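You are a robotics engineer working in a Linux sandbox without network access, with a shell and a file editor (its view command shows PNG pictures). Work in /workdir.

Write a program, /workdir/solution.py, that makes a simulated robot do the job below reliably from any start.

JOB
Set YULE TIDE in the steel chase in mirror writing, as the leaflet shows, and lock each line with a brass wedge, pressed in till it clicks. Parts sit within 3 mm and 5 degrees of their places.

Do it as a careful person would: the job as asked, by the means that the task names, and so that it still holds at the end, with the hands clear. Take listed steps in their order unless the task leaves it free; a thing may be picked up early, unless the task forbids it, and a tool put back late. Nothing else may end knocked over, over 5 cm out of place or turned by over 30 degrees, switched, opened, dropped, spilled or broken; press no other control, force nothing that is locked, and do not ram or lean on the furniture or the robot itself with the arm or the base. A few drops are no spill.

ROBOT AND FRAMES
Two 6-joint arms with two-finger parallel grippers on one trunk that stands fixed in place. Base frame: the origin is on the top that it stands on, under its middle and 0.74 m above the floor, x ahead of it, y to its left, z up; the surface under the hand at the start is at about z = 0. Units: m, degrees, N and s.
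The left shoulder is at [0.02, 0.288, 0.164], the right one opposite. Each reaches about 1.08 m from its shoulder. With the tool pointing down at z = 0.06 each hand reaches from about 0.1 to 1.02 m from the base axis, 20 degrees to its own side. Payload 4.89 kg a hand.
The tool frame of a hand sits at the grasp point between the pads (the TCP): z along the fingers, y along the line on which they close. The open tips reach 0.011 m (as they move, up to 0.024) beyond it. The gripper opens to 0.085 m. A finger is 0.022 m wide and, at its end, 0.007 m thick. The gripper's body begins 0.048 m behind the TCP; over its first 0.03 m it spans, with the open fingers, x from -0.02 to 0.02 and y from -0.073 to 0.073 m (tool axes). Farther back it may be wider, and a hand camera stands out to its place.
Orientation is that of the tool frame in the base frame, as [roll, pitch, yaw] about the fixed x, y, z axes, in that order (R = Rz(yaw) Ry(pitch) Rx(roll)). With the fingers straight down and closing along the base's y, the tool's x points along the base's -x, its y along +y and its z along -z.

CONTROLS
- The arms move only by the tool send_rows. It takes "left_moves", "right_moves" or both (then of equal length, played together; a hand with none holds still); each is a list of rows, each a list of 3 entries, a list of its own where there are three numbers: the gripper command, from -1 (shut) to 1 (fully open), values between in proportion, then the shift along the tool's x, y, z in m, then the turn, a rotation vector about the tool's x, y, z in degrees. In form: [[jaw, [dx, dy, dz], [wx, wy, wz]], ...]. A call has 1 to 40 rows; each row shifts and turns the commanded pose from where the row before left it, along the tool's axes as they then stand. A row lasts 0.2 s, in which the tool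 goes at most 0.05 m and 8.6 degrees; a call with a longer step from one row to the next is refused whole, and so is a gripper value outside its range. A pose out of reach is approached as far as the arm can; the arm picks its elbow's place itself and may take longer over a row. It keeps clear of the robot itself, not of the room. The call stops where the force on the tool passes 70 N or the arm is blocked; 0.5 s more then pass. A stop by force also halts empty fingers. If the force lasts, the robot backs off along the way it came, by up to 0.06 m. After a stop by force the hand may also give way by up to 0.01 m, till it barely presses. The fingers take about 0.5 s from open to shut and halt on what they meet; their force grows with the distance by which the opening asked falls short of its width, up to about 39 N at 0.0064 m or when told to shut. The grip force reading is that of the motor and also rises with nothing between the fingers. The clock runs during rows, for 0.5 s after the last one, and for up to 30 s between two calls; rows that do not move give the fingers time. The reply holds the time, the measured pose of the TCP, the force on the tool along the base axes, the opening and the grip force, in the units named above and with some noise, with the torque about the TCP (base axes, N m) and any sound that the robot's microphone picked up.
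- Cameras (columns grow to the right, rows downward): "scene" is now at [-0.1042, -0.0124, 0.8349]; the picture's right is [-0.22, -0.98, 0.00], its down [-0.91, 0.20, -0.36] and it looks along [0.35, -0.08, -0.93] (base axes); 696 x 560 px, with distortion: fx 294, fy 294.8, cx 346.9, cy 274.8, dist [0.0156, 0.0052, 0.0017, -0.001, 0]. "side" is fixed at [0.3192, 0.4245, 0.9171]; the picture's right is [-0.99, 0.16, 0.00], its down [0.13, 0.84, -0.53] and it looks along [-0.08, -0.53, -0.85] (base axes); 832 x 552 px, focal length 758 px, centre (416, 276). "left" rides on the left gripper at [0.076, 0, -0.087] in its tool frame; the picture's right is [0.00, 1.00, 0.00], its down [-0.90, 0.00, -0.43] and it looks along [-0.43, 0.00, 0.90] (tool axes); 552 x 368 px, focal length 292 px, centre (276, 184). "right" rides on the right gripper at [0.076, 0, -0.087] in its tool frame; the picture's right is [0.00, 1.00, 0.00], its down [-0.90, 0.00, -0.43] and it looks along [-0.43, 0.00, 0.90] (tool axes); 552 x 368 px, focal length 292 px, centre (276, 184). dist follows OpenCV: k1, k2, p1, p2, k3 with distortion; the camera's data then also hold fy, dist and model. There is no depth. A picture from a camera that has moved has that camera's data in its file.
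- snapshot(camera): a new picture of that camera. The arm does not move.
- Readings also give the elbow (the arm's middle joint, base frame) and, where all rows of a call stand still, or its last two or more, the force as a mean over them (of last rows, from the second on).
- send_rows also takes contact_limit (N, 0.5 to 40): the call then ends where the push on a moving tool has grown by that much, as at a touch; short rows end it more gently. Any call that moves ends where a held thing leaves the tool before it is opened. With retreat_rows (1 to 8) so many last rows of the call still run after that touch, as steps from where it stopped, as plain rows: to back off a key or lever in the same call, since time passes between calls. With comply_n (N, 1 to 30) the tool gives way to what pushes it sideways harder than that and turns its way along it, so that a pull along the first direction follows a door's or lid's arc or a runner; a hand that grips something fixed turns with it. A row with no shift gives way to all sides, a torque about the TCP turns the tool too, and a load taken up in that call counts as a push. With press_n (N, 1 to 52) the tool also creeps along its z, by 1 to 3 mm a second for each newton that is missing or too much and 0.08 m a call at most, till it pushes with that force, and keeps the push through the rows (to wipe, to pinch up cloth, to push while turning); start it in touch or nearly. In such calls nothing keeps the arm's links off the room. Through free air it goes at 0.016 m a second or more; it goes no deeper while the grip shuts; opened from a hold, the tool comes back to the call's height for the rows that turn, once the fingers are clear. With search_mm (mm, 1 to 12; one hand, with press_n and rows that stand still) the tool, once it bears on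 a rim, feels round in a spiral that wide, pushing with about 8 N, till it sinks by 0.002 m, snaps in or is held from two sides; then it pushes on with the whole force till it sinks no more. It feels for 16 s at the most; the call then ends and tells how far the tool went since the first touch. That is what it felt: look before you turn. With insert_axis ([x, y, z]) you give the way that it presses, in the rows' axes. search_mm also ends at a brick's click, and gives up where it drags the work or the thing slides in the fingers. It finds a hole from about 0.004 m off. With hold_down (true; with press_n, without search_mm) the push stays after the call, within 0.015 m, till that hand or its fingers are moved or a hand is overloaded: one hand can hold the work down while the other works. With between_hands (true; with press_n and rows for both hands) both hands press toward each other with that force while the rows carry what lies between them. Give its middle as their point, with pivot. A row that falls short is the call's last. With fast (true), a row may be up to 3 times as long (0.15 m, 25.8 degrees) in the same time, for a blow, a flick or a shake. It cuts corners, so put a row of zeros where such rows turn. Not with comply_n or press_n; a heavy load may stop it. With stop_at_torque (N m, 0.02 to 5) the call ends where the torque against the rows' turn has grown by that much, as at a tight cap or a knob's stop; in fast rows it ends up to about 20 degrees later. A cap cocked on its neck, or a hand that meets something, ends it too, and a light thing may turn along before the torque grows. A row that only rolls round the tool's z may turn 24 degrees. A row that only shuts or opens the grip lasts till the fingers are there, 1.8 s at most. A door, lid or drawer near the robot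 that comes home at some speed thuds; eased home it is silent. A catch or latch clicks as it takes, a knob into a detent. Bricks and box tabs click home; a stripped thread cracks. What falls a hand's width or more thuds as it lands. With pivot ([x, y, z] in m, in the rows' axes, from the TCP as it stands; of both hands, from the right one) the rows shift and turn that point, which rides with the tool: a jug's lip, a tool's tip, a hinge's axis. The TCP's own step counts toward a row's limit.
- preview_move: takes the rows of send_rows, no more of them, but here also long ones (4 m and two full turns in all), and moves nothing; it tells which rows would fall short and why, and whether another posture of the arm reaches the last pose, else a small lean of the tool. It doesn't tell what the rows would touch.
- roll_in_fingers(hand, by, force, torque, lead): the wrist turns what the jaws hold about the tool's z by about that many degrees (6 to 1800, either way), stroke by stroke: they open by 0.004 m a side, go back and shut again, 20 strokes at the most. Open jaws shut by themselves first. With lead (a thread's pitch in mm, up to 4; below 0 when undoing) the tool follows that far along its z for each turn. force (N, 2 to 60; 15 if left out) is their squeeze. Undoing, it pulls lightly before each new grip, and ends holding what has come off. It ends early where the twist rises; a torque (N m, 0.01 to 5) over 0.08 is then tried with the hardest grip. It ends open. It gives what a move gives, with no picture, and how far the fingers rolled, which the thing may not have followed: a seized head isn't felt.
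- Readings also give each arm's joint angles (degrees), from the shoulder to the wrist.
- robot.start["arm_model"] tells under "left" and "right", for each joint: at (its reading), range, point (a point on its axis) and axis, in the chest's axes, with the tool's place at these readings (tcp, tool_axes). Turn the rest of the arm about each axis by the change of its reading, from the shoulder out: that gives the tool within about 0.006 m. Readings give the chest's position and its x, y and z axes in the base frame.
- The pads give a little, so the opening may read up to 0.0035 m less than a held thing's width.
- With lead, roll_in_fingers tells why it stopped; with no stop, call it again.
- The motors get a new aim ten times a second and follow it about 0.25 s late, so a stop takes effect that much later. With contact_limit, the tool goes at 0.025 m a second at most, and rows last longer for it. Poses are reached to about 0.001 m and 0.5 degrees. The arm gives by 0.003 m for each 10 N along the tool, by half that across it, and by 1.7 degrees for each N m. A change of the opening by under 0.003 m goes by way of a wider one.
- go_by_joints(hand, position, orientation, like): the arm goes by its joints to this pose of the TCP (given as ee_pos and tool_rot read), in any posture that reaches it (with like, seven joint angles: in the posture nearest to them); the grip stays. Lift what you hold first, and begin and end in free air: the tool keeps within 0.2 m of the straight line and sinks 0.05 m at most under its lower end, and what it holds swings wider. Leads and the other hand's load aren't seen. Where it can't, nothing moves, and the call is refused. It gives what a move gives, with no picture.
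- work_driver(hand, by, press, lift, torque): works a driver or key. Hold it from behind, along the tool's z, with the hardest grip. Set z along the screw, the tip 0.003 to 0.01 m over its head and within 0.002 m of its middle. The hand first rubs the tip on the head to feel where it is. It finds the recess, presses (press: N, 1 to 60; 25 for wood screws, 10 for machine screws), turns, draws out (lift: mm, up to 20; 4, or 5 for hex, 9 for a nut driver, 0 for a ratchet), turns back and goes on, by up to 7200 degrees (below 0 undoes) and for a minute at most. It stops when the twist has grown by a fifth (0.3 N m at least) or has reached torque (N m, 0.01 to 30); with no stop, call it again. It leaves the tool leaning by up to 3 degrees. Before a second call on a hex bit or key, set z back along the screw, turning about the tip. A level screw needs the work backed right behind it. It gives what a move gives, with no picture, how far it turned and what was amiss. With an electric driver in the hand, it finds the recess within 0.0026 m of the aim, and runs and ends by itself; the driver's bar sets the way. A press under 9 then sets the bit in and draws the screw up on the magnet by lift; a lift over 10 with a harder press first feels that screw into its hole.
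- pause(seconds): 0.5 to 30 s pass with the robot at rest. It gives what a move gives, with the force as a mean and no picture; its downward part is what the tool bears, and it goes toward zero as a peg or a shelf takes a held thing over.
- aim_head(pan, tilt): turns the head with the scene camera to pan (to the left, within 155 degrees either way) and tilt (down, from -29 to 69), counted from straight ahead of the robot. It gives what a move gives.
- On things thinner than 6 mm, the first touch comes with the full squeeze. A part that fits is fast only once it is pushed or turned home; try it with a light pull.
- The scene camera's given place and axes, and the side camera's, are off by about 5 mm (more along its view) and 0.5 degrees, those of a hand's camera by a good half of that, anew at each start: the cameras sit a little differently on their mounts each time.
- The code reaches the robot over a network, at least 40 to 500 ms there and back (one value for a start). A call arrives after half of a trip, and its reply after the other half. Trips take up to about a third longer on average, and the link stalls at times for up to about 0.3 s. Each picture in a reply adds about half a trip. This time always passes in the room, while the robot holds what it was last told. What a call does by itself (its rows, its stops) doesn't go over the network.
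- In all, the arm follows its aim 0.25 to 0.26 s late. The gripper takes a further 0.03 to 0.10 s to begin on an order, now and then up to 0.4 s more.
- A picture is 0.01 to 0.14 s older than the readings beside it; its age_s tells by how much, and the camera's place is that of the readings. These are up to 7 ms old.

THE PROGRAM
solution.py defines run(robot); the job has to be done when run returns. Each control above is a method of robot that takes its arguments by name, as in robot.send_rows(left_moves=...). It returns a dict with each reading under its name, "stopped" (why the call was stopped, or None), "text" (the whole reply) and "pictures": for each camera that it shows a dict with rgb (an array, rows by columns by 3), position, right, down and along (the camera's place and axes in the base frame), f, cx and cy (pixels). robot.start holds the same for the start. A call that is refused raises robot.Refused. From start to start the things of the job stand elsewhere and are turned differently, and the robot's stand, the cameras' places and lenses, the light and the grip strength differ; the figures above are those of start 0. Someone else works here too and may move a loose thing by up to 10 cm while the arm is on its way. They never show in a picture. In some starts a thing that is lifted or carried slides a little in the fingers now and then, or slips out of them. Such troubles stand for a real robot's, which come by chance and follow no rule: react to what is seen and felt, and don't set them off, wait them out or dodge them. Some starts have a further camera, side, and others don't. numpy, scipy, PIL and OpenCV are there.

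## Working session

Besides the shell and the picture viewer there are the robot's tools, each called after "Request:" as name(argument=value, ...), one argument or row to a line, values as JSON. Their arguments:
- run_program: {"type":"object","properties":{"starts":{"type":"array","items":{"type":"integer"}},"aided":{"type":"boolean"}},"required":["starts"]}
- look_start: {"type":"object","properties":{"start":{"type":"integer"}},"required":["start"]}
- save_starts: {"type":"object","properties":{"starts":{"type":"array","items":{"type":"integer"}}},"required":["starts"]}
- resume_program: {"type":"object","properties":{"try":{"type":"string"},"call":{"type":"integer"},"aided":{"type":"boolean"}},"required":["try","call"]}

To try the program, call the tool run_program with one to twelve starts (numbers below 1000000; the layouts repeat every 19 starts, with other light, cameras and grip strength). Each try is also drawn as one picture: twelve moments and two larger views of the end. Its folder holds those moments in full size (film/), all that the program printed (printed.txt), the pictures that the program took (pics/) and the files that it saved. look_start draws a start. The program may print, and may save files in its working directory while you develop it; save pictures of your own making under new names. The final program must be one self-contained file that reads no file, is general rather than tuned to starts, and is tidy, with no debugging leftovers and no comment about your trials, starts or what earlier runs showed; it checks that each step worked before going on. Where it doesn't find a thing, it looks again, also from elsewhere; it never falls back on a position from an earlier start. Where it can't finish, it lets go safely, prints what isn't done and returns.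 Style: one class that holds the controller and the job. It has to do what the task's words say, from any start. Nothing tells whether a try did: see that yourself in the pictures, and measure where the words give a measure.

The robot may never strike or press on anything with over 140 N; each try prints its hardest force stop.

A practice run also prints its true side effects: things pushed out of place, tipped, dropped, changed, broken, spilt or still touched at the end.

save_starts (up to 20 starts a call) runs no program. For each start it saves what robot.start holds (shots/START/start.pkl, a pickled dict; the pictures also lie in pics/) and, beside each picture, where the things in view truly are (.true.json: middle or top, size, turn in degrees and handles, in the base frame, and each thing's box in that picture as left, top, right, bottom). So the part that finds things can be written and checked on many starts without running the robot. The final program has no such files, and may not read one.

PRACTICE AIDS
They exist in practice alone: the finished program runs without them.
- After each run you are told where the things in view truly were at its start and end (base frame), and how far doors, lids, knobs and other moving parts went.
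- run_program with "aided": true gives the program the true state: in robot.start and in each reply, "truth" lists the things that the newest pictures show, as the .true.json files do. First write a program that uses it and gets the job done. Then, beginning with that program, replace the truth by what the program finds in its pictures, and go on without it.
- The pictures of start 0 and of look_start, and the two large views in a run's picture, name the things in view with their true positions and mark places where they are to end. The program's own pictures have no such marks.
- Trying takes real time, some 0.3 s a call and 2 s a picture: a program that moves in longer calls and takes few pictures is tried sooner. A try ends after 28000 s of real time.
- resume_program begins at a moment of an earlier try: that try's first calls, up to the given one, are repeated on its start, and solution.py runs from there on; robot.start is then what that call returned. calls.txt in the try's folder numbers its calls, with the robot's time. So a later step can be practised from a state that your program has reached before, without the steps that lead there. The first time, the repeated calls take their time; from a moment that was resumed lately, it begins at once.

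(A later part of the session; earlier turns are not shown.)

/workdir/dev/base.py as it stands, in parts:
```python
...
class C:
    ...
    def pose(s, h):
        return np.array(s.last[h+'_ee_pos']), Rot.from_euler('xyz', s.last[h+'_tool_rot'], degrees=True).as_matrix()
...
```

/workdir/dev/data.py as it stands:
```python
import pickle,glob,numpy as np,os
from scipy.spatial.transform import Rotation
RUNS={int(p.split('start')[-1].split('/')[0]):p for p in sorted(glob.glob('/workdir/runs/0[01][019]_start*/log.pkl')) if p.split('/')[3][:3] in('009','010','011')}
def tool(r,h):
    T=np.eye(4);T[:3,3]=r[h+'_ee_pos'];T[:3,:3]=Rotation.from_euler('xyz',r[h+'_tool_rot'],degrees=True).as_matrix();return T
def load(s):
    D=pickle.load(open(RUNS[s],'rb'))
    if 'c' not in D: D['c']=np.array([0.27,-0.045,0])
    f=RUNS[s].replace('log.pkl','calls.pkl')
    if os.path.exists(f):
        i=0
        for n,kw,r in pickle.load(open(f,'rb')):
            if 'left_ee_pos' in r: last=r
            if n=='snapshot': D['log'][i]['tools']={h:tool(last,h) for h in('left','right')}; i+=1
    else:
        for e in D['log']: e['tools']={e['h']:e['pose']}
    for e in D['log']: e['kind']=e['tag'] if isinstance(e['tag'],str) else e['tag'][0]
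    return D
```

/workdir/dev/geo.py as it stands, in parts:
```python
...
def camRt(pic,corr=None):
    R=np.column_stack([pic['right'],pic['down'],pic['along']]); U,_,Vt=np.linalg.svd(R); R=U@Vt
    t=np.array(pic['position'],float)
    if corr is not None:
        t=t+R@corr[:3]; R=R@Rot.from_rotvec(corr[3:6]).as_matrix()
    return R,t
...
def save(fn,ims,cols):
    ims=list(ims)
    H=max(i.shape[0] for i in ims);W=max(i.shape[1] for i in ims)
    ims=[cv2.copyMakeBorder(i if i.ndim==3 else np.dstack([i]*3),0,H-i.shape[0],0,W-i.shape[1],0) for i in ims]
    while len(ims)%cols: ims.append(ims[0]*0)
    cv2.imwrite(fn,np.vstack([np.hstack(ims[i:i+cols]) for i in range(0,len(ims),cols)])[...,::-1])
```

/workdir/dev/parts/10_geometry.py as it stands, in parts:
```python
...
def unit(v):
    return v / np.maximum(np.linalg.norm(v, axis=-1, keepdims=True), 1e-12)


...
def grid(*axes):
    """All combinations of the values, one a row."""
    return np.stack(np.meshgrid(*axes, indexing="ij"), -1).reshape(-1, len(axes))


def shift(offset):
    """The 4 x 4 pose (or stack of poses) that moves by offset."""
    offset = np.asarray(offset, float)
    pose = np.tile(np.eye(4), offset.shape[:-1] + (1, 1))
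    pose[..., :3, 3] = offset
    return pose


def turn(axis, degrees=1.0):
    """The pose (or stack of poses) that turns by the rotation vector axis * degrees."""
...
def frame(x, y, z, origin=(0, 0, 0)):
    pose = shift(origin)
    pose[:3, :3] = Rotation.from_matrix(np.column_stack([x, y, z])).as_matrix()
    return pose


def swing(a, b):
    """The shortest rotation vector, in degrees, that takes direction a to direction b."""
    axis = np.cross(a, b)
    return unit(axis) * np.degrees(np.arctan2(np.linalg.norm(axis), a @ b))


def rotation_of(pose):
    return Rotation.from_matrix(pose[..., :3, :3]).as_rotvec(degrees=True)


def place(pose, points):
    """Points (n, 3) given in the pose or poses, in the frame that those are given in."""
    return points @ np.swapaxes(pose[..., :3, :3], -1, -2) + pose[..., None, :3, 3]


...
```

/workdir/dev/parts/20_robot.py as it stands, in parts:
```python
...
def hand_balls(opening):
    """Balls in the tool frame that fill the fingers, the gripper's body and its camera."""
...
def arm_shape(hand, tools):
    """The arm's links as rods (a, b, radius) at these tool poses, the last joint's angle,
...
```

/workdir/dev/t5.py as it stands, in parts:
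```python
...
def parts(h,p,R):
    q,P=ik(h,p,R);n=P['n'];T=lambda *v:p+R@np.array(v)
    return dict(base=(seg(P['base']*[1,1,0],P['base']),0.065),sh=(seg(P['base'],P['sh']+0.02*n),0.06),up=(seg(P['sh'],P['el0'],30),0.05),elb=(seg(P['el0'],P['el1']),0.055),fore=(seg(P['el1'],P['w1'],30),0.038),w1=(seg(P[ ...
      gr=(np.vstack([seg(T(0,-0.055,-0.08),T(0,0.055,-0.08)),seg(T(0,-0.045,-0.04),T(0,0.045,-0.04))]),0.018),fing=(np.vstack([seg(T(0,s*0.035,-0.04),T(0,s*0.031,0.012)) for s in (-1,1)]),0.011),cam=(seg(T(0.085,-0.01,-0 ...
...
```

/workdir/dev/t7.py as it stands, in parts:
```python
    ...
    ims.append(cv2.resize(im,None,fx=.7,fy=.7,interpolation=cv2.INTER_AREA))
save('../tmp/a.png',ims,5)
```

View /workdir/tmp/a.png

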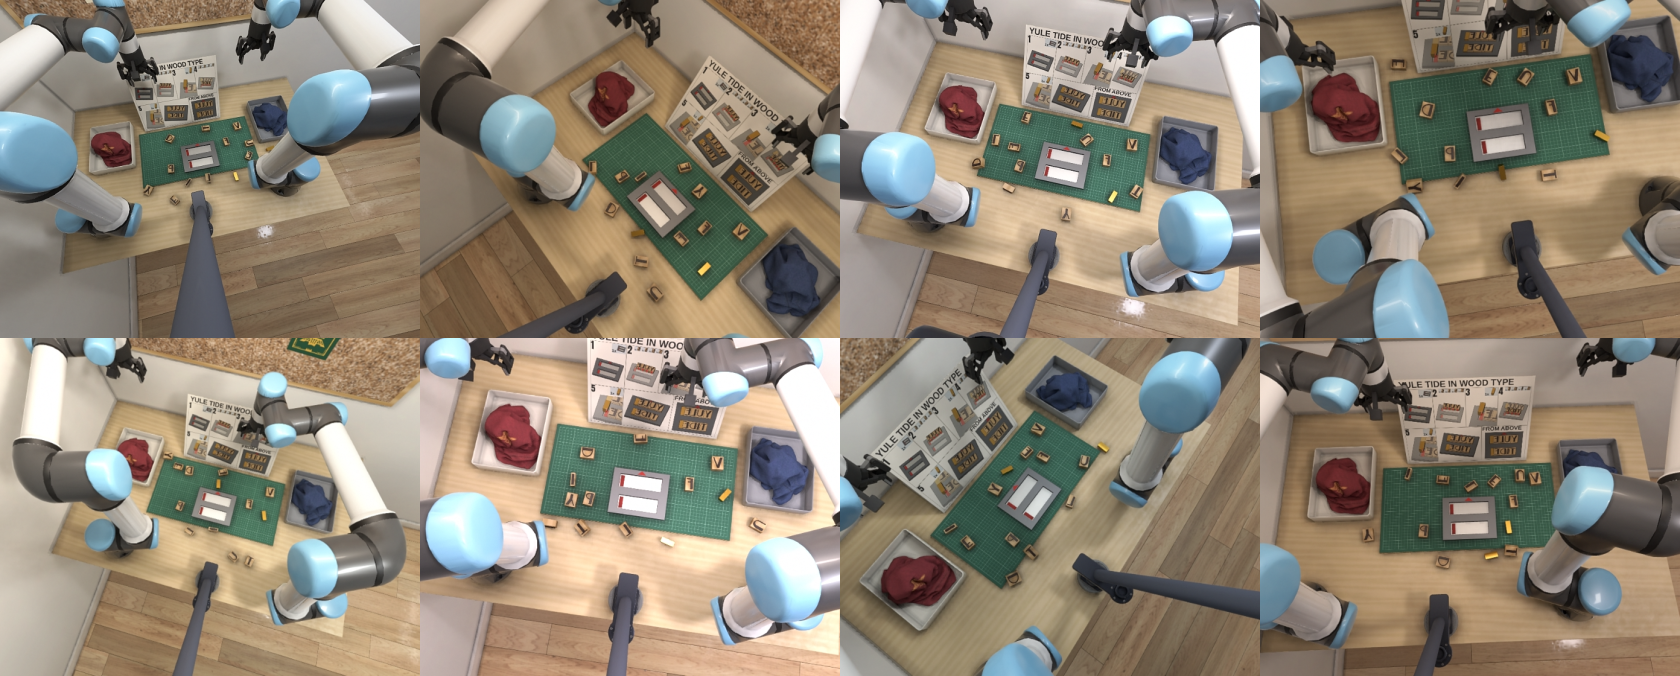

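```bash
cd /workdir/dev && cat > parts/30_shapes.py <<'E'


# ---------------------------------------------------------------- the shapes of the things

MAT_TOP, CHASE_FLOOR, CHASE_TOP = 0.009, 0.012, 0.022
WEDGE = "wedge"
# Each line as it is set, from the chase's right end to its left: the middle of its pocket
# (toward the red triangle), half the pocket's length and the parts.
LINES = [(0.034, 0.0657, ("Y", "U", "L", "E", WEDGE)),
         (-0.034, 0.0607, ("T", "I", "D", "E", WEDGE))]
# Each block's width, then the outline of its mirrored letter and of any hole in it, in mm.
LETTERS = {
    "Y": (32, "12.6 17 5 17 -2.2 3 -9.8 17 -12.6 17 -3.6 -2 -3.6 -17 3.6 -17 3.6 -2"),
    "U": (31, "12.5 17 5 17 5 -6.5 2.4 -10.8 -1.6 -12.8 -5.6 -12 -9.6 -7.5 -9.8 17 -12.5 17 "
              "-12.5 -6.5 -8.5 -14 -2.5 -17 3 -17 8.5 -14 12.5 -6.5"),
    "L": (24, "8.7 17 1.3 17 1.3 -14.2 -8.7 -14.2 -8.7 -17 8.7 -17"),
    "E": (27, "10.2 17 -10.2 17 -10.2 14.2 2.8 14.2 2.8 6.9 -6.2 6.9 -6.2 4.1 2.8 4.1 "
              "2.8 -14.2 -10.2 -14.2 -10.2 -17 10.2 -17"),
    "T": (30, "11.7 17 -11.7 17 -11.7 14.2 -3.7 14.2 -3.7 -17 3.7 -17 3.7 14.2 11.7 14.2"),
    "I": (14, "3.7 17 -3.7 17 -3.7 -17 3.7 -17"),
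    "D": (34, "14 17 3.5 17 -6.5 13.5 -11.5 9 -14 3.3 -14 -3.3 -11.5 -9 -6.5 -13.5 3.5 -17 14 -17",
          "6.5 14.2 6.5 -14.2 0 -13.3 -7 -9.5 -11.2 -2.5 -11.2 2.5 -7 9.5 0 13.3"),
    "V": (35, "14.2 17 6.8 17 -2.2 -7 -11.6 17 -14.2 17 -2 -17 3.9 -17"),
    "F": (26, "9.5 17 -9.5 17 -9.5 14.2 2.1 14.2 2.1 6.9 -6.2 6.9 -6.2 4.1 2.1 4.1 2.1 -17 9.5 -17"),
    "P": (28, "11 17 -0.2 17 -5.2 15.3 -9.2 12.4 -11.2 7.7 -9.2 1.7 3.6 -4.9 3.6 -17 11 -17",
          "3.6 14.2 3.6 -0.5 0 0.3 -6.4 3.4 -8.4 7.6 -6.8 10.7 -2.4 13.5"),
}


def rectangle(left, right, low, high):
    return np.array([(left, low), (right, low), (right, high), (left, high)], float)


def prism(outline, bottom, top, weights, spacing=3.5, pose=np.eye(4)):
    """Samples along the edges of an upright prism (mm, its outline running anticlockwise).
    Each row holds a point, the stretch of edge that it stands for, the normals of the faces to
    the left and right of that, and the weights of the evidence that counts there."""
    corners = np.column_stack([outline, 0 * outline[:, 0]])
    sides = np.roll(corners, -1, 0) - corners
    walls = unit(np.cross(sides, Z))
    edges = []
    for corner, side, wall, before in zip(corners, sides, walls, np.roll(walls, 1, 0)):
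        edges += [(corner + top * Z, side, Z, wall), (corner + bottom * Z, side, wall, -Z)]
        if top - bottom > 5:
            edges.append((corner + bottom * Z, (top - bottom) * Z, before, wall))
    rows = []
    for start, side, left, right in edges:
        count = int(np.ceil(np.linalg.norm(side) / spacing))
        for share in (np.arange(count) + 0.5) / count:
            vectors = np.array([(start + share * side) / 1000, side / count / 1000, left, right])
            rows.append(np.r_[(vectors @ pose[:3, :3].T).ravel(), weights])
    return np.array(rows, np.float32)


def make_shapes():
    """Each thing's half size, the colour that marks it and its edges, about its middle (the
    chase: about the table under its middle). x runs along a line of type, y up the letters."""
    plain, marked, both = (1, 0.5, 0), (0, 0, 1), (0.6, 0.5, 0.6)   # outline, crease, colour
    shapes = {}
    for letter, (width, *outlines) in LETTERS.items():
        edges = [prism(rectangle(-width / 2, width / 2, -21, 21), -11.5, 8.5, plain, 6)]
        edges += [prism(np.array(outline.split(), float).reshape(-1, 2), 8.5, 11.5, marked, 6)
                  for outline in outlines]
        shapes[letter] = SimpleNamespace(half=np.array([width / 2000, 0.021, 0.0115]),
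                                         colour="ink", edges=np.vstack(edges))
    profile = np.array([(6, -9.5), (8, -1), (8, 9.5), (-8, 9.5), (-8, -1), (-6, -9.5)])
    shapes[WEDGE] = SimpleNamespace(half=np.array([0.008, 0.0208, 0.0095]), colour="brass",
                                    edges=prism(profile, -20.8, 20.8, both, 5, turn(X, 90)))
    top, floor = CHASE_TOP * 1000, CHASE_FLOOR * 1000
    edges = [prism(rectangle(-88, 88, -72, 72), MAT_TOP * 1000, top, plain, 12),
             prism(np.array([(-14, 58), (14, 58), (0, 70)]), top, top, marked, 6)]
    for middle, half, _ in LINES:
        pocket = rectangle(-half, half, middle - 0.0213, middle + 0.0213) * 1000
        edges.append(prism(pocket[::-1], floor, top, plain, 8))
    shapes["chase"] = SimpleNamespace(half=np.array([0.088, 0.072, CHASE_TOP]), colour="red",
                                      edges=np.vstack(edges))
    return shapes


SHAPES = make_shapes()
E
cat > parts/40_vision.py <<'E'


# ---------------------------------------------------------------- pictures

MAT_COLOUR = np.array([66.0, 100.0, 83.0])


def blur(image, sigma):
    return cv2.GaussianBlur(image, (0, 0), sigma)


def ramp(values, low, high):
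    return np.clip((values - low) / (high - low), 0, 1)


def white_balance(rgb):
    """Gains that give the green mat its usual colour, or None if too little of it shows."""
    pixels = rgb[::3, ::3].reshape(-1, 3).astype(float)
    red, green, blue = pixels.T
    mat = pixels[(green > 1.15 * red) & (green > 1.04 * blue) & (green > 40)]
    return (MAT_COLOUR / np.median(mat, 0)).astype(np.float32) if len(mat) > 1500 else None


def project(view, points):
    """Pixels and depths of points."""
    local = place(inv(view.camera), points) @ view.lens.T
    return local[:, :2] / np.maximum(local[:, 2:], 1e-3), local[:, 2]


def make_view(picture, gains, balls):
    """A picture with its camera, and with what the balls hide marked as blind."""
    view = SimpleNamespace(
        rgb=picture["rgb"], gains=gains, clear=np.ones(picture["rgb"].shape[:2], np.uint8),
        camera=frame(picture["right"], picture["down"], picture["along"], picture["position"]),
        lens=np.array([[picture["f"], 0, picture["cx"] - 0.5],
                       [0, picture["f"], picture["cy"] - 0.5], [0, 0, 1]]))
    pixels, depths = project(view, balls[:, :3])
    for pixel, depth, ball in zip(pixels, depths, balls):
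        if depth > 1.2 * ball[3] + 0.01 and np.abs(pixel).max() < 2000:
            slant = np.linalg.norm(ball[:3] - view.camera[:3, 3]) / depth
            size = picture["f"] * ball[3] / depth * min(slant, 1.3)
            cv2.circle(view.clear, tuple(int(p) for p in pixel), int(size) + 5, 0, -1)
    return view


def colours(rgb, gains):
    """How much each pixel looks like the things that are looked for, and the picture with the
    mat's ruling taken out."""
    glare = ramp(rgb[..., :2].min(-1), 235, 250) * ramp(rgb[..., 1] - rgb[..., 2], 0, 25)
    rgb = rgb * gains
    unruled = cv2.morphologyEx(rgb, cv2.MORPH_OPEN, np.ones((7, 7)))
    on_mat = (ramp(unruled[..., 1] / (unruled[..., 0] + 1), 1.1, 1.3)
              * ramp(rgb[..., 1] / (rgb[..., 0] + 1), 0.98, 1.08))
    rgb = rgb + on_mat[..., None] * (unruled - rgb)
    red, green, blue = np.moveaxis(rgb + 8, -1, 0)
    warmth, yellow = np.log(red / blue), np.log(green / blue)
    return SimpleNamespace(
        picture=np.dstack([np.log(green + 15), 1.5 * np.log(red / green), 1.5 * yellow]),
        ink=(blue - red) / 80, red=ramp(red / green, 1.2, 1.8),
        brass=np.maximum(np.clip(yellow, 0.25, 0.9), 0.9 * glare), warmth=warmth, yellow=yellow)


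def slopes(image):
    return (cv2.Scharr(image, cv2.CV_32F, 1, 0) / 32, cv2.Scharr(image, cv2.CV_32F, 0, 1) / 32)


class Patches:
    pass


def patches(views, centre, radius, pitch=0.0006):
    """Squares of the views, all of one scale and looking straight at centre, with their edges."""
    size = 2 * int(radius / pitch)
    found = []
    for view in views:
        ray = centre - view.camera[:3, 3]
        camera = turn(swing(view.camera[:3, 2], ray)) @ view.camera
        camera[:3, 3] = view.camera[:3, 3]
        focal = np.linalg.norm(ray) / pitch
        lens = np.array([[focal, 0, size / 2], [0, focal, size / 2], [0, 0, 1]])
        warp = lens @ camera[:3, :3].T @ view.camera[:3, :3] @ inv(view.lens)
        clear = cv2.warpPerspective(view.clear, warp, (size, size), flags=cv2.INTER_NEAREST)
        if ray @ view.camera[:3, 2] < 0 or clear[size // 4:-size // 4, size // 4:-size // 4].mean() < 0.4:
            continue
        rgb = cv2.warpPerspective(view.rgb, warp, (size, size), flags=cv2.INTER_CUBIC,
                                  borderMode=cv2.BORDER_REPLICATE).astype(np.float32)
        found.append(SimpleNamespace(camera=camera, focal=focal, clear=clear.astype(np.float32),
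                                     colours=colours(rgb, view.gains), view=view, rgb=rgb, maps={}))
    return found


def edge_maps(patch, colour, spread):
    """Per pixel: the way of any edge (its angle doubled), and the way in which the colour grows."""
    if (colour, spread) not in patch.maps:
        gx, gy = slopes(blur(patch.colours.picture, 0.8))
        energy = (gx ** 2 + gy ** 2).sum(-1)
        scale = (np.sqrt(energy) * np.sqrt(2 * blur(energy, 3) + 0.012 ** 2) + 0.004 ** 2)
        cx, cy = slopes(blur(getattr(patch.colours, colour), 0.8))
        norm = np.sqrt(2 * blur(cx ** 2 + cy ** 2, 3) + 0.04 ** 2)
        maps = np.dstack([(gx ** 2 - gy ** 2).sum(-1) / scale, 2 * (gx * gy).sum(-1) / scale,
                          cx / norm, cy / norm]) * patch.clear[..., None]
        patch.maps[colour, spread] = blur(maps, spread) * np.sqrt(1 + spread ** 2 / 3) if spread else maps
    return patch.maps[colour, spread].astype(np.float32)


def evidence(name, poses, seen, spread=0):
    """For each pose of the thing: the length of edge that the patches bear out, and the length
    that they would show."""
    shape = SHAPES[name]
    points, stretches, lefts, rights = (shape.edges[:, i:i + 3].T for i in range(0, 12, 3))
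    outline, crease, colour = shape.edges[:, 12:].T
    found, shown = np.zeros((2, len(poses)))
    for patch in seen:
        local = (inv(patch.camera) @ poses).astype(np.float32)
        turned, size = local[:, :3, :3], len(patch.clear)
        x, y, depth = (turned @ points + local[:, :3, 3:]).swapaxes(0, 1)
        x, y = x / depth, y / depth
        dx, dy, dz = (turned @ stretches).swapaxes(0, 1)
        dx, dy = dx - x * dz, dy - y * dz
        length = np.sqrt(dx * dx + dy * dy) + 1e-9
        eye = -(local[:, None, :3, 3] @ turned)[:, 0]
        left, right = ((eye @ faces > (points * faces).sum(0)).astype(np.float32) for faces in (lefts, rights))
        u, v = (w * np.float32(patch.focal) + size / 2 for w in (x, y))
        maps = cv2.remap(edge_maps(patch, shape.colour, spread), u, v, cv2.INTER_LINEAR)
        plain = np.where(left == right, left * crease, outline)
        signed = (left - right) * colour
        if shape.colour == "ink":
            signed *= eye[:, 2:] > 0
        found += (plain * (maps[..., 0] * (dy * dy - dx * dx) - 2 * maps[..., 1] * dx * dy) / length
                  + signed * (maps[..., 2] * dy - maps[..., 3] * dx)).sum(1)
        shown += ((plain + np.abs(signed)) * length * cv2.remap(patch.clear, u, v, cv2.INTER_NEAREST)).sum(1)
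    return found, shown
E
cat > lib.py <<'E'
import glob,sys,time
for _f in sorted(glob.glob('/workdir/dev/parts/[0-5]*.py')): exec(compile(open(_f).read(),_f,'exec'))
from data import load,RUNS
from geo import save
np.set_printoptions(suppress=True,precision=4,linewidth=170)
def body_balls(tools,own):
    B=[]
    for h,T in tools.items():
        hb=hand_balls(OPEN); B.append(np.column_stack([place(T,hb[:,:3]),hb[:,3]])[:-5 if h==own else None])
        for k,(a,b,r) in arm_shape(h,T)[0].items():
            if k!='hand': B.append(np.column_stack([np.linspace(a,b,12),np.full(12,r)]))
    for a,b,r in HEAD_POLE: B.append(np.column_stack([np.linspace(a,b,30),np.full(30,r)]))
    return np.vstack(B)
def views_of(D):
    G={};V=[]
    for e in D['log']:
        g=white_balance(e['pic']['rgb']); G[e['h']]=g if g is not None else G[e['h']]
        v=make_view(e['pic'],G[e['h']],body_balls(e['tools'],e['h'])); v.hand=e['h']; v.kind=e['kind']; v.tag=e['tag']; v.truth=e['truth']; V.append(v)
    return V
def name_of(t):
    n=t['name']; return 'wedge' if 'wedge' in n else n.split()[1].upper() if 'block' in n else 'chase' if 'chase' in n else None
def draw(name,pose,p,sc=2,col=(255,0,255),im=None):
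    im=cv2.resize(np.clip(p.rgb*p.view.gains*(0.6+0.4*p.clear[...,None]),0,255).astype(np.uint8),None,fx=sc,fy=sc,interpolation=cv2.INTER_CUBIC) if im is None else im
    if name is None: return im
    E=SHAPES[name].edges; L=inv(p.camera)@pose; eye=inv(L)[:3,3]
    for e in E:
        l,r=(eye-e[:3])@e[6:9]>0,(eye-e[:3])@e[9:12]>0
        if l!=r or (l and e[13]):
            q=place(L,np.array([e[:3]-e[3:6]/4,e[:3]+e[3:6]/4])); q=(q[:,:2]/q[:,2:]*p.focal+len(p.clear)/2+0.5)*sc-0.5
            cv2.line(im,*[tuple(int(a) for a in w*16) for w in q],col,1,cv2.LINE_AA,4)
    return im
E
cat > t9.py <<'E'
from lib import *
print({k:len(s.edges) for k,s in SHAPES.items()})
ims=[]
for s,want in ((4,'wedge'),(7,'wedge'),(7,'E'),(2,'I'),(18,'L'),(16,'wedge'),(13,'wedge'),(5,'L')):
    D=load(s); V=views_of(D)
    t=max([t for t in D['things'] if name_of(t)==want],key=lambda t:t['tilt'])
    P=patches([v for v in V if v.kind=='close' and np.linalg.norm(np.array(v.tag[2])-t['centre'])<0.005],np.array(t['centre']),0.042)
    row=[]
    for p in P[:3]:
        m=edge_maps(p,SHAPES[want].colour,0)
        row+=[draw(None,None,p,1)]+[np.clip(np.hypot(m[...,i],m[...,i+1])*200,0,255).astype(np.uint8) for i in(0,2)]
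    ims+=row+[row[0]*0]*(9-len(row))
save('/workdir/tmp/a.png',ims,9)
E
python t9.py
```

```text
{'Y': 118, 'U': 136, 'L': 100, 'E': 130, 'T': 112, 'I': 88, 'D': 152, 'V': 122, 'F': 116, 'P': 128, 'wedge': 88, 'chase': 338}
```

View /workdir/tmp/a.png

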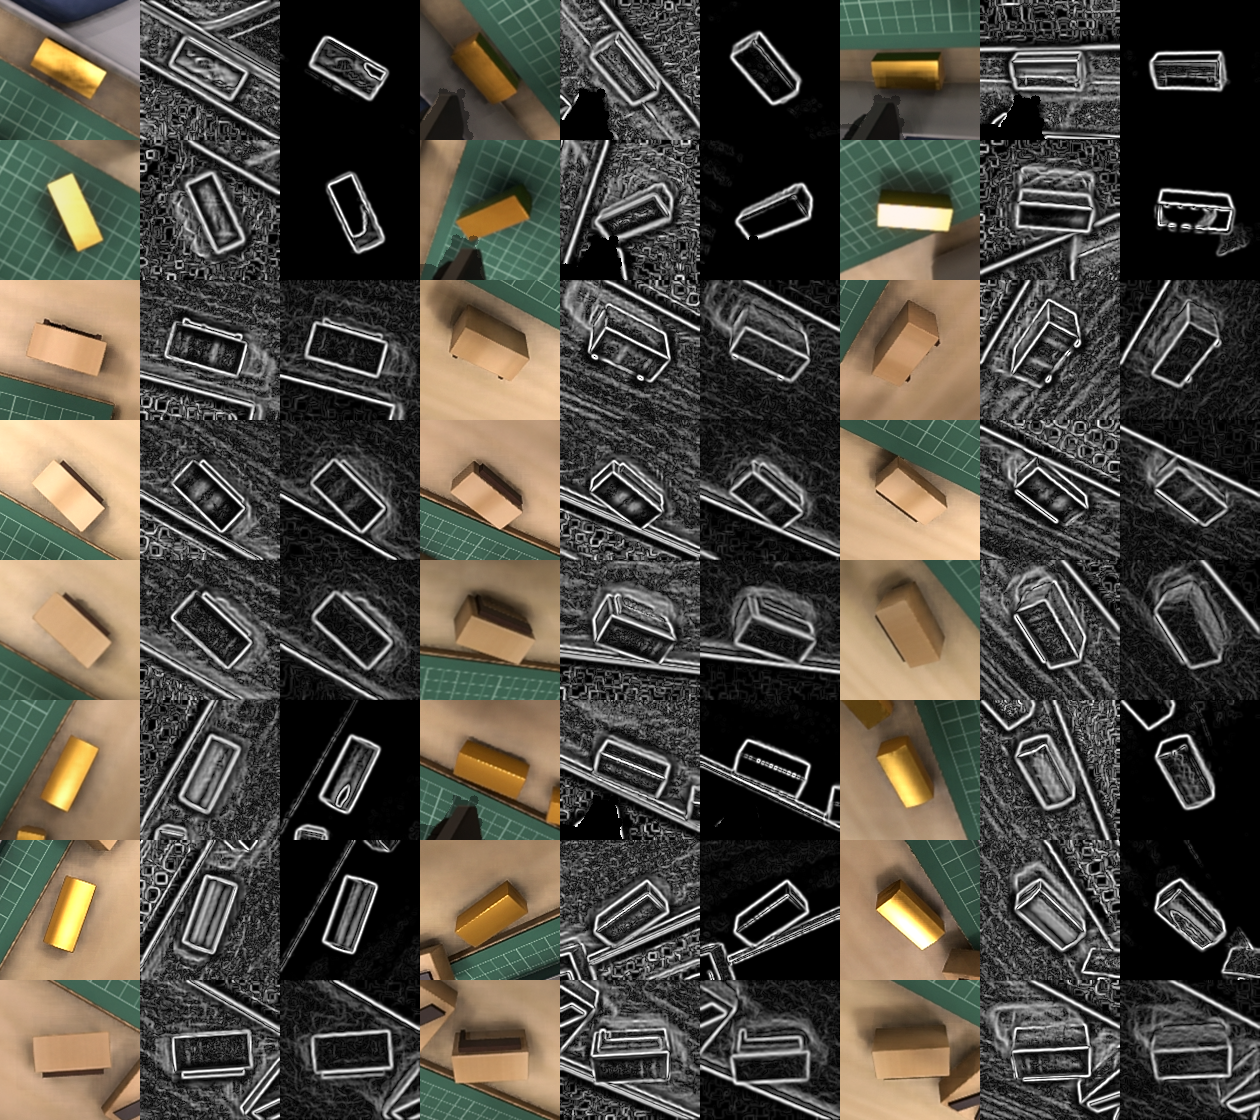

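```bash
cd /workdir/dev && python - <<'E'
s=open('parts/40_vision.py').read()
s=s.replace("ramp(rgb[..., :2].min(-1), 235, 250)","ramp(rgb[..., :2].min(-1), 244, 252)")
s=s.replace("rgb = rgb + on_mat[..., None] * (unruled - rgb)","rgb = rgb + on_mat[..., None] * (0.8 * MAT_COLOUR - rgb)")
s=s.replace("MAT_COLOUR = np.array([66.0, 100.0, 83.0])","MAT_COLOUR = np.array([66, 100, 83], np.float32)")
s=s.replace("class Patches:\n    pass\n\n\n","")
s+='''

def merit(name, poses, seen, spread=0):
    found, shown = evidence(name, poses, seen, spread)
    return found - (0.1 if spread else 0.25) * shown


def nudge(pose, steps, axes):
    """The pose moved by steps: shifts along and turns about the axes, through its origin."""
    moved = turn(steps[:, 3:] @ axes.T) @ pose
    moved[:, :3, 3] = pose[:3, 3] + steps[:, :3] @ axes.T
    return moved


def refine(name, pose, seen, doubt, spreads=(3, 3, 3, 1.5, 1.5, 1.5, 0, 0, 0, 0, 0, 0), axes=np.eye(3)):
    """The best fit near pose, by narrowing a cloud of trials that begins as wide as doubt."""
    random = np.random.default_rng(0)
    mean, scatter = np.zeros(6), np.eye(6)
    count = 14 * np.count_nonzero(doubt)
    for spread in spreads:
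        noise = random.standard_normal((count // 2, 6)) @ np.linalg.cholesky(scatter).T
        trials = mean + np.vstack([noise, -noise])
        order = np.argsort(-merit(name, nudge(pose, trials * doubt, axes), seen, spread))
        best = trials[order[:count // 6]]
        scatter = 0.35 * scatter + 0.65 * (best - mean).T @ (best - mean) / len(best)
        mean = best.mean(0)
    pose = nudge(pose, (mean * doubt)[None], axes)
    (found,), (shown,) = evidence(name, pose, seen)
    return SimpleNamespace(name=name, pose=pose[0], merit=found - 0.25 * shown,
                           quality=found / (shown + 0.02), shown=shown)


def ground_point(view, pixels, height):
    """Where the rays through pixels pass this height."""
    rays = np.column_stack([pixels, np.ones(len(pixels))]) @ inv(view.lens).T @ view.camera[:3, :3].T
    return view.camera[:3, 3] + rays * (height - view.camera[2, 3]) / rays[:, 2:]


def find_chase(views):
    """Tries each small red mark as the chase's triangle."""
    fits = []
    for view in views:
        red = colours(view.rgb, view.gains).red * view.clear > 0.5
        _, _, boxes, middles = cv2.connectedComponentsWithStats(red.astype(np.uint8))
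        for mark in ground_point(view, middles[(boxes[:, 4] > 25) & (boxes[:, 4] < 600)], CHASE_TOP):
            seen = patches([view], mark, 0.18, 0.0015)
            poses = shift(mark * [1, 1, 0]) @ turn(Z, np.arange(0, 360, 4)) @ shift(-0.062 * Y)
            pose = poses[np.argmax(merit("chase", poses, seen, 3))]
            fits.append(refine("chase", pose, seen, (0.003, 0.003, 0, 0, 0, 2)))
    return max((fit for fit in fits if fit.quality > 0.45), key=lambda fit: fit.merit, default=None)


def calibrate(views, chase):
    """The chase's pose and each camera's true place on its mount, from views of the chase."""
    corners = np.column_stack([grid([-0.07, 0.07], [-0.06, 0.06]), [CHASE_TOP] * 4])
    sightings = []
    for view in views:
        seen = patches([view], chase[:3, 3], 0.13, 0.0009)
        fit = refine("chase", chase, seen, (0.002, 0.002, 0.002, 0.5, 0.5, 0.5), (3, 3, 1.5, 1.5) + (0,) * 14)
        if fit.quality > 0.4 and fit.shown > 0.9:
            sightings.append((view, project(view, place(fit.pose, corners))[0], fit))

    def unpack(x):
        mounts = {hand: shift(y[:3] / 1000) @ turn(y[3:]) for hand, y in zip(SIDE, x[3:].reshape(2, 6))}
        return chase @ shift([x[0] / 1000, x[1] / 1000, 0]) @ turn(Z, x[2]), mounts

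    def errors(x):
        pose, mounts = unpack(x)
        misses = [project(SimpleNamespace(camera=view.camera @ mounts[view.hand], lens=view.lens),
                          place(pose, corners))[0] - pixels for view, pixels, _ in sightings]
        return np.r_[np.ravel(misses) / 0.3, x[3:] / np.tile([3, 3, 3, 0.3, 0.3, 0.3], 2)]

    r = least_squares(errors, np.zeros(15), loss="soft_l1")
    return unpack(r.x) + (r, sightings)
'''
open('parts/40_vision.py','w').write(s)
E
cat > t10.py <<'E'
from lib import *
import pickle
out={}
for s in RUNS:
    D=load(s); V=views_of(D); t0=time.time()
    f=find_chase(V[:2]); t1=time.time()
    pose,mounts,r,S=calibrate([v for v in V if v.kind in('cal','first','low')],f.pose)
    n=len(S)*8
    print(s,'q%.2f'%f.quality,((f.pose[:2,3]-D['c'][:2])*1e3).round(1),'cal',((pose[:2,3]-D['c'][:2])*1e3).round(2),'%.2f'%(rotation_of(pose)[2]+90),len(S),'rms%.2f max%.2f'%(0.3*r.fun[:n].std(),0.3*abs(r.fun[:n]).max()),r.x[3:].round(1),'q%.2f'%np.mean([x[2].quality for x in S]),'%.1f %.1f'%(t1-t0,time.time()-t1))
    out[s]=(pose,mounts)
pickle.dump(out,open('../tmp/cal.pkl','wb'))
E
OMP_NUM_THREADS=1 python t10.py
```

```text
0 q1.03 [-1.   2.5] cal [-0.41  1.42] -0.07 10 rms0.66 max2.63 [-1.9  0.3  0.3 -0.1  0.1  0.1  1.6 -0.6 -4.5 -0.2 -0.1 -0.4] q1.03 1.3 2.4
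1 q1.03 [-2.2  2.6] cal [0.61 0.23] 0.01 10 rms0.53 max2.13 [-2.  -1.5  4.8 -0.6 -0.1  0.   0.5  1.6 -3.8 -0.1 -0.5  0.2] q1.01 1.1 2.4
2 q1.07 [3.9 0.3] cal [-0.27  0.86] -0.04 10 rms0.53 max1.60 [ 0.4 -0.7 -3.1  0.4  0.1  0.   0.6 -1.8 -7.   0.2  0.   0.1] q1.02 0.9 2.4
3 q1.08 [-0.3 -4.1] cal [-0.58 -0.75] -0.02 10 rms0.76 max1.97 [ 0.2 -1.1 -0.5 -0.1  0.4 -0.  -4.4 -0.6 -1.1  0.1  0.   0.1] q0.99 0.6 2.4
4 q1.07 [-1.7 -3.5] cal [-0.69 -0.2 ] -0.07 10 rms0.54 max1.94 [-0.   0.8 -1.8 -0.  -0.2 -0.2  2.6 -0.1 -2.5 -0.3 -0.   0.1] q1.00 0.8 2.3
5 q0.94 [ 3.1 -2.1] cal [ 0.37 -0.72] -0.01 10 rms0.69 max2.00 [-0.5 -1.7  5.2  0.1  0.  -0.   1.3  0.4  2.6  0.2 -0.1 -0.2] q1.02 1.0 2.2
6 q1.04 [0.3 1.7] cal [ 0.63 -0.44] 0.01 9 rms0.49 max1.47 [-1.3 -1.5  0.4 -0.2 -0.1  0.  -1.7  0.4 -0.4 -0.1 -0.2 -0. ] q0.99 0.6 2.2
7 q1.06 [-1.9 -3.8] cal [0.14 0.49] -0.03 10 rms0.66 max2.01 [ 1.   2.8  0.6  0.1  0.3  0.1 -2.   0.1  3.9  0.1 -0.2  0. ] q1.00 0.7 2.4
8 q0.91 [-1.3  1.3] cal [-1.02  0.13] 0.04 10 rms0.72 max2.36 [-0.6 -2.9  4.4 -0.   0.1  0.1 -0.8 -0.2 -5.4  0.1 -0.1  0.1] q1.00 0.8 2.4
9 q1.09 [ 0.6 -2. ] cal [-0.75  0.08] -0.09 10 rms0.84 max3.16 [ 0.9  1.3 -5.1  0.   0.2 -0.1  1.7  0.1  2.3  0.2  0.1  0. ] q0.99 0.7 2.3
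10 q1.13 [-2.2 -0.3] cal [-0.57 -0.73] 0.09 10 rms0.68 max2.08 [-1.8 -3.7  2.6 -0.1  0.2  0.3 -0.1 -0.1  1.  -0.2  0.   0.2] q1.01 1.5 2.7
11 q1.08 [-3.5  1.9] cal [-0.6 -0.5] -0.06 10 rms0.57 max1.88 [ 0.3 -1.  -4.6 -0.4  0.2  0.2 -1.9  2.9 -0.  -0.  -0.  -0.2] q1.01 1.8 2.3
12 q1.09 [-2.8  0.4] cal [0.35 1.11] -0.02 10 rms0.64 max2.22 [ 0.2 -2.   2.6 -0.1 -0.   0.1  2.4 -0.4  0.6 -0.4 -0.2  0.2] q1.02 0.8 2.4
13 q1.00 [ 3.9 -0.3] cal [ 0.37 -0.24] 0.15 10 rms0.51 max1.40 [-0.4  0.2 -6.5  0.   0.3 -0.1  0.5 -1.9 -2.   0.2 -0.1 -0.1] q0.98 0.7 2.3
14 q1.09 [0.9 3.1] cal [-0.68  0.02] -0.03 10 rms0.76 max2.42 [ 0.9 -2.7 -3.2  0.1 -0.   0.1 -2.6 -2.8 -1.7 -0.2 -0.1 -0.1] q1.01 1.2 2.6
15 q1.05 [-5.2 -0.2] cal [-0.68  0.99] -0.03 10 rms0.63 max2.01 [ 1.   0.4 -1.7 -0.2 -0.  -0.1  1.5  2.9 -2.2 -0.2 -0.1  0.2] q0.99 0.7 2.3
16 q1.08 [-0.7  0.4] cal [-0.76  0.47] -0.04 10 rms0.72 max2.41 [-2.7  0.1  3.3 -0.   0.2  0.2  1.  -1.7 -1.9 -0.3  0.1  0.1] q1.01 0.9 2.1
17 q1.09 [0.3 2.9] cal [-0.52 -0.01] -0.03 10 rms0.74 max2.82 [ 4.8 -1.5  3.2 -0.1  0.3 -0.2 -0.8 -1.7 -1.  -0.1 -0.3  0.2] q1.00 0.7 2.0
18 q1.11 [-1.1  2.4] cal [-0.57  0.31] 0.06 9 rms0.66 max2.92 [-2.   0.6  4.4 -0.2  0.1  0.2 -0.5  0.6  0.5 -0.  -0.2  0.1] q1.00 0.7 1.9
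20 q1.03 [ 2.  -0.4] cal [0.61 0.08] 0.01 10 rms0.51 max1.68 [ 0.3 -1.3  2.9  0.  -0.  -0.1 -1.7  0.6  2.  -0.  -0.3  0. ] q1.01 1.4 2.2
25 q1.00 [ 1.9 -2.2] cal [ 0.82 -0.39] 0.04 10 rms0.58 max1.95 [ 0.5 -2.8 -3.7 -0.2  0.3  0.1  0.4  2.4  1.7 -0.   0.  -0. ] q1.03 0.6 2.4
27 q1.01 [-2.1  1.1] cal [0.43 0.  ] -0.03 10 rms0.52 max2.02 [-0.4 -2.2  2.   0.1  0.   0.2  0.   0.9  0.  -0.3 -0.2 -0.2] q1.00 0.6 2.0
```

```bash
cd /workdir/dev && cat > t11.py <<'E'
from lib import *
for s in (0,9,13):
    D=load(s); V=views_of(D)
    f=find_chase(V[:2])
    pose,mounts,r,S=calibrate([v for v in V if v.kind in('cal','first','low')],f.pose)
    for i,(v,px,fit) in enumerate(S):
        e=r.fun[i*8:i*8+8].reshape(4,2)*0.3
        d=inv(pose)@fit.pose
        print(s,v.hand,v.kind,e.mean(0).round(2),(e-e.mean(0)).std().round(2),(d[:3,3]*1e3).round(1),rotation_of(d).round(2),'%.2f'%fit.quality, v.lens[0,0].round(1))
ims=[]
for v,px,fit in S[-4:-1]:
    p=patches([v],pose[:3,3],0.11,0.0009)[0]; ims.append(draw('chase',fit.pose,p,2.5))
save('../tmp/a.png',ims,3)
E
OMP_NUM_THREADS=1 python t11.py
```

```text
0 left first [0.08 0.07] 0.15 [-0.7 -0.7 -0.8] [ 0.14 -0.57  0.26] 1.03 292.5
0 right first [-0.07 -0.07] 0.12 [ 0.4 -0.1 -4.4] [ 0.5   0.74 -0.5 ] 1.08 292.5
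0 right low [0.08 0.16] 0.23 [-0.1 -0.3 -4.4] [-0.74  0.26 -0.33] 0.99 292.5
0 right cal [0.67 0.01] 0.15 [ 0.  -1.5 -4.2] [ 0.12  0.05 -0.45] 1.05 292.5
0 right cal [-0.16  0.54] 0.29 [ 0.9  2.  -4. ] [-0.33  0.32 -0.48] 0.94 292.5
0 right cal [-0.52 -0.6 ] 0.41 [-3.   0.6 -4.2] [-0.19  0.16 -0.37] 1.08 292.5
0 left low [-0.1   0.04] 0.25 [-1.2 -1.1 -0.2] [-0.57  0.1   0.  ] 0.98 292.5
0 left cal [-2.35 -0.07] 0.3 [-0.6  3.2  0.6] [-0.19  0.57  0.24] 1.07 292.5
0 left cal [ 0.21 -0.58] 0.29 [-1.5 -0.3 -0.2] [-0.1   0.13  0.22] 1.00 292.5
0 left cal [0.25 0.46] 0.23 [ 1.  -1.5 -0.2] [ 0.16  0.08 -0.01] 1.04 292.5
9 left first [ 0.1  -0.24] 0.12 [ 1.9 -1.  -3.9] [ 0.27  0.17 -0.01] 0.96 292.5
9 right first [-0.12 -0.12] 0.11 [2.2 1.4 1.7] [ 0.79  0.15 -0.09] 1.08 292.5
9 right low [0.21 0.16] 0.19 [2.3 0.3 1.1] [-0.21 -0.07  0.01] 0.99 292.5
9 right cal [ 0.07 -0.78] 0.15 [ 1.  -2.1  2.2] [-0.04 -0.16 -0.04] 1.08 292.5
9 right cal [0.32 0.57] 0.12 [ 2.3 -1.1  1.9] [ 0.13  0.1  -0.01] 0.98 292.5
9 right cal [-1.02 -0.04] 0.26 [0.7 1.5 2. ] [ 0.36  0.31 -0.11] 1.10 292.5
9 left low [-0.43  0.45] 0.24 [ 1.4 -2.1 -5.7] [-0.13 -0.72  0.03] 0.90 292.5
9 left cal [-0.72  2.16] 0.34 [-2.2 -1.  -4.8] [ 0.02  0.17 -0.03] 1.01 292.5
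9 left cal [ 0.07 -0.27] 0.08 [ 1.6  2.2 -4.7] [ 0.14 -0.17 -0.22] 0.89 292.5
9 left cal [ 2.27 -0.35] 0.48 [-2.3  3.  -4.9] [ 0.16  0.26 -0.12] 0.95 292.5
13 left first [0.37 0.15] 0.37 [ 2.9 -0.6 -6.6] [0.49 0.25 0.17] 0.92 292.5
13 right first [-0.05 -0.22] 0.09 [-0.1  3.9 -1.2] [-0.05  0.29 -0.14] 1.02 292.5
13 right low [0.18 0.12] 0.26 [-0.2  2.9 -2.9] [-0.24  0.44 -0.18] 1.00 292.5
13 right cal [-0.91  0.66] 0.37 [ 2.5  0.4 -1.3] [ 0.25 -0.63 -0.09] 1.07 292.5
13 right cal [-0.   -0.05] 0.18 [ 0.2  3.5 -0.1] [ 0.09  0.07 -0.11] 0.98 292.5
13 right cal [ 0.57 -0.25] 0.14 [-3.7  0.6 -0.1] [ 0.    0.44 -0.05] 1.09 292.5
13 left low [-0.02  0.4 ] 0.56 [ 1.2 -1.1 -7. ] [ 0.94 -0.69  0.15] 0.88 292.5
13 left cal [ 0.13 -0.55] 0.19 [ 0.6 -0.8 -6.2] [-0.08  0.13 -0.1 ] 1.02 292.5
13 left cal [0.21 0.37] 0.07 [ 0.9  3.3 -5.5] [-0.12 -0.17 -0.3 ] 0.89 292.5
13 left cal [-1.03 -0.06] 0.14 [-3.7 -0.  -5.6] [ 0.06  0.12 -0.18] 0.95 292.5
```

View /workdir/tmp/a.png

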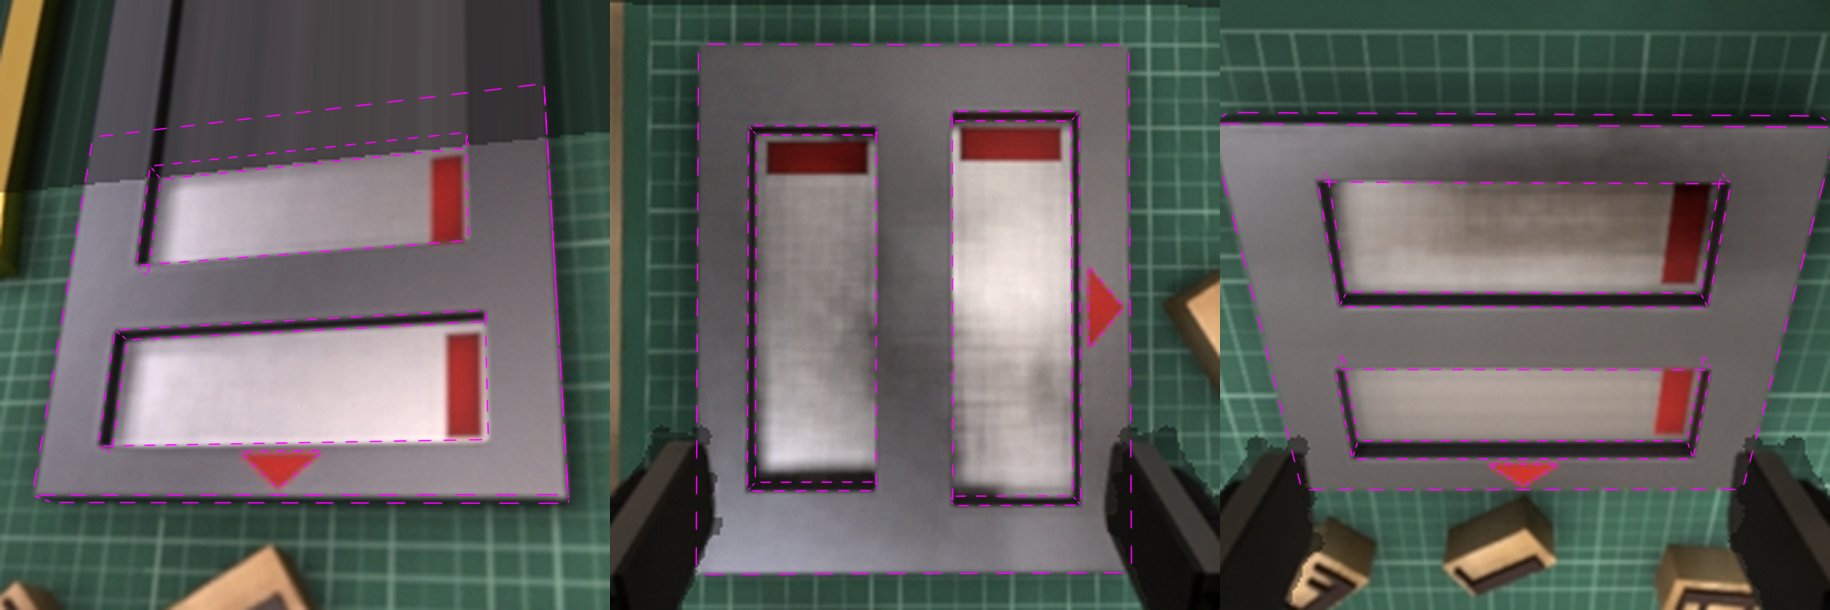

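```bash
cd /workdir/dev && cat > parts/50_room.py <<'E'


# ---------------------------------------------------------------- the room

CELL = 0.003
MAP_CORNER, MAP_SHAPE = np.array([-0.09, -0.78]), (320, 520)
LEVELS = np.r_[np.arange(0, 0.06, 0.006), np.arange(0.06, 0.265, 0.012)]
TALLEST = 0.27
MAP_POINTS = np.column_stack([grid(*map(np.arange, MAP_SHAPE)) * CELL + MAP_CORNER,
                              np.zeros(np.prod(MAP_SHAPE))]).reshape(MAP_SHAPE + (3,))


def on_map(view, image, height):
    """An image of the view as it falls on the map at this height."""
    plane = np.array([[0, CELL, MAP_CORNER[0]], [CELL, 0, MAP_CORNER[1]], [0, 0, height], [0, 0, 1]])
    warp = view.lens @ inv(view.camera)[:3] @ plane
    ahead = (MAP_POINTS[..., :2] @ warp[2, 1::-1] / CELL - MAP_CORNER @ warp[2, 1::-1] / CELL + warp[2, 2]) > 0.03
    result = cv2.warpPerspective(image, warp, MAP_SHAPE[::-1], flags=cv2.INTER_LINEAR | cv2.WARP_INVERSE_MAP)
    return (result.T * ahead.T).T
E
python - <<'E'
s=open('/workdir/dev/parts/40_vision.py').read()
s=s.replace("brass=np.maximum(np.clip(yellow, 0.25, 0.9), 0.9 * glare), warmth=warmth, yellow=yellow)","brass=np.maximum(np.clip(yellow, 0.25, 0.9), 0.9 * glare), mat=on_mat,\n        ground=(on_mat > 0.3) | ((warmth > 0.24) & (red < 1.5 * green) & (yellow > 0.12)))")
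open('/workdir/dev/parts/40_vision.py','w').write(s)
E
cat > t12.py <<'E'
from lib import *
import pickle
CAL=pickle.load(open('../tmp/cal.pkl','rb'))
ims=[]
for s in map(int,sys.argv[1:]):
    D=load(s); V=[v for v in views_of(D) if v.kind!='close']; t0=time.time()
    free=np.zeros((len(LEVELS),)+MAP_SHAPE,bool); T=np.zeros(MAP_SHAPE+(2,),np.float32); mat=np.zeros(MAP_SHAPE,np.float32);cnt=mat.copy()
    for v in V:
        v.camera=v.camera@CAL[s][1][v.hand]
        c=colours(v.rgb,v.gains)
        g=cv2.morphologyEx(c.ground.astype(np.uint8),cv2.MORPH_CLOSE,np.ones((3,3)))
        g=cv2.morphologyEx(g,cv2.MORPH_OPEN,np.ones((5,5)))*v.clear*255
        for i,z in enumerate(LEVELS): free[i]|=on_map(v,g,z)>200
        mat+=on_map(v,c.mat*v.clear,MAT_TOP); cnt+=on_map(v,v.clear.astype(np.float32),MAT_TOP)
        gx,gy=slopes(blur(c.picture,0.7)); e=(gx**2+gy**2).sum(-1)+0.03**2
        k=v.lens[0,0]*0.009/(v.camera[2,3]-0.02)
        a,b,d=[blur(x.sum(-1)/e*v.clear,k) for x in(gx*gx,gx*gy,gy*gy)]
        cor=((a+d)/2-np.hypot((a-d)/2,b))*k/9
        w=cv2.erode(v.clear,np.ones((9,9)),borderValue=0).astype(np.float32)/v.camera[2,3]**2
        T+=on_map(v,np.dstack([cor*w,w]).astype(np.float32),0.022)
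    H=np.where(free.any(0),LEVELS[free.argmax(0)],TALLEST).astype(np.float32)
    print(time.time()-t0)
    im=cv2.applyColorMap((np.sqrt(H/0.27)*255).astype(np.uint8),cv2.COLORMAP_TURBO)[...,::-1].copy(); im[(mat>0.5*cnt)&(H==0)]=(0,90,0)
    S=T[...,0]/(T[...,1]+1e-3); im2=np.dstack([np.clip(S*1500,0,255).astype(np.uint8)]*3)
    for t in D['things']:
        if 'size' not in t: continue
        q=(np.array(t['centre'][:2])-MAP_CORNER)/CELL
        if name_of(t): cv2.circle(im2,(int(q[1]),int(q[0])),9,(255,0,0),1)
        elif 'tray' in t['name']: cv2.rectangle(im,(round(q[1]-0.1/CELL),round(q[0]-0.125/CELL)),(round(q[1]+0.1/CELL),round(q[0]+0.125/CELL)),(255,255,255),1)
    ims+=[im[::-1,::-1],im2[::-1,::-1]]
save('../tmp/a.png',ims,4)
E
OMP_NUM_THREADS=1 python t12.py 4 7 18 5 1 16
```

```text
5.28049111366272
5.796846389770508
5.833232641220093
6.103825807571411
5.700258731842041
5.489419221878052
```

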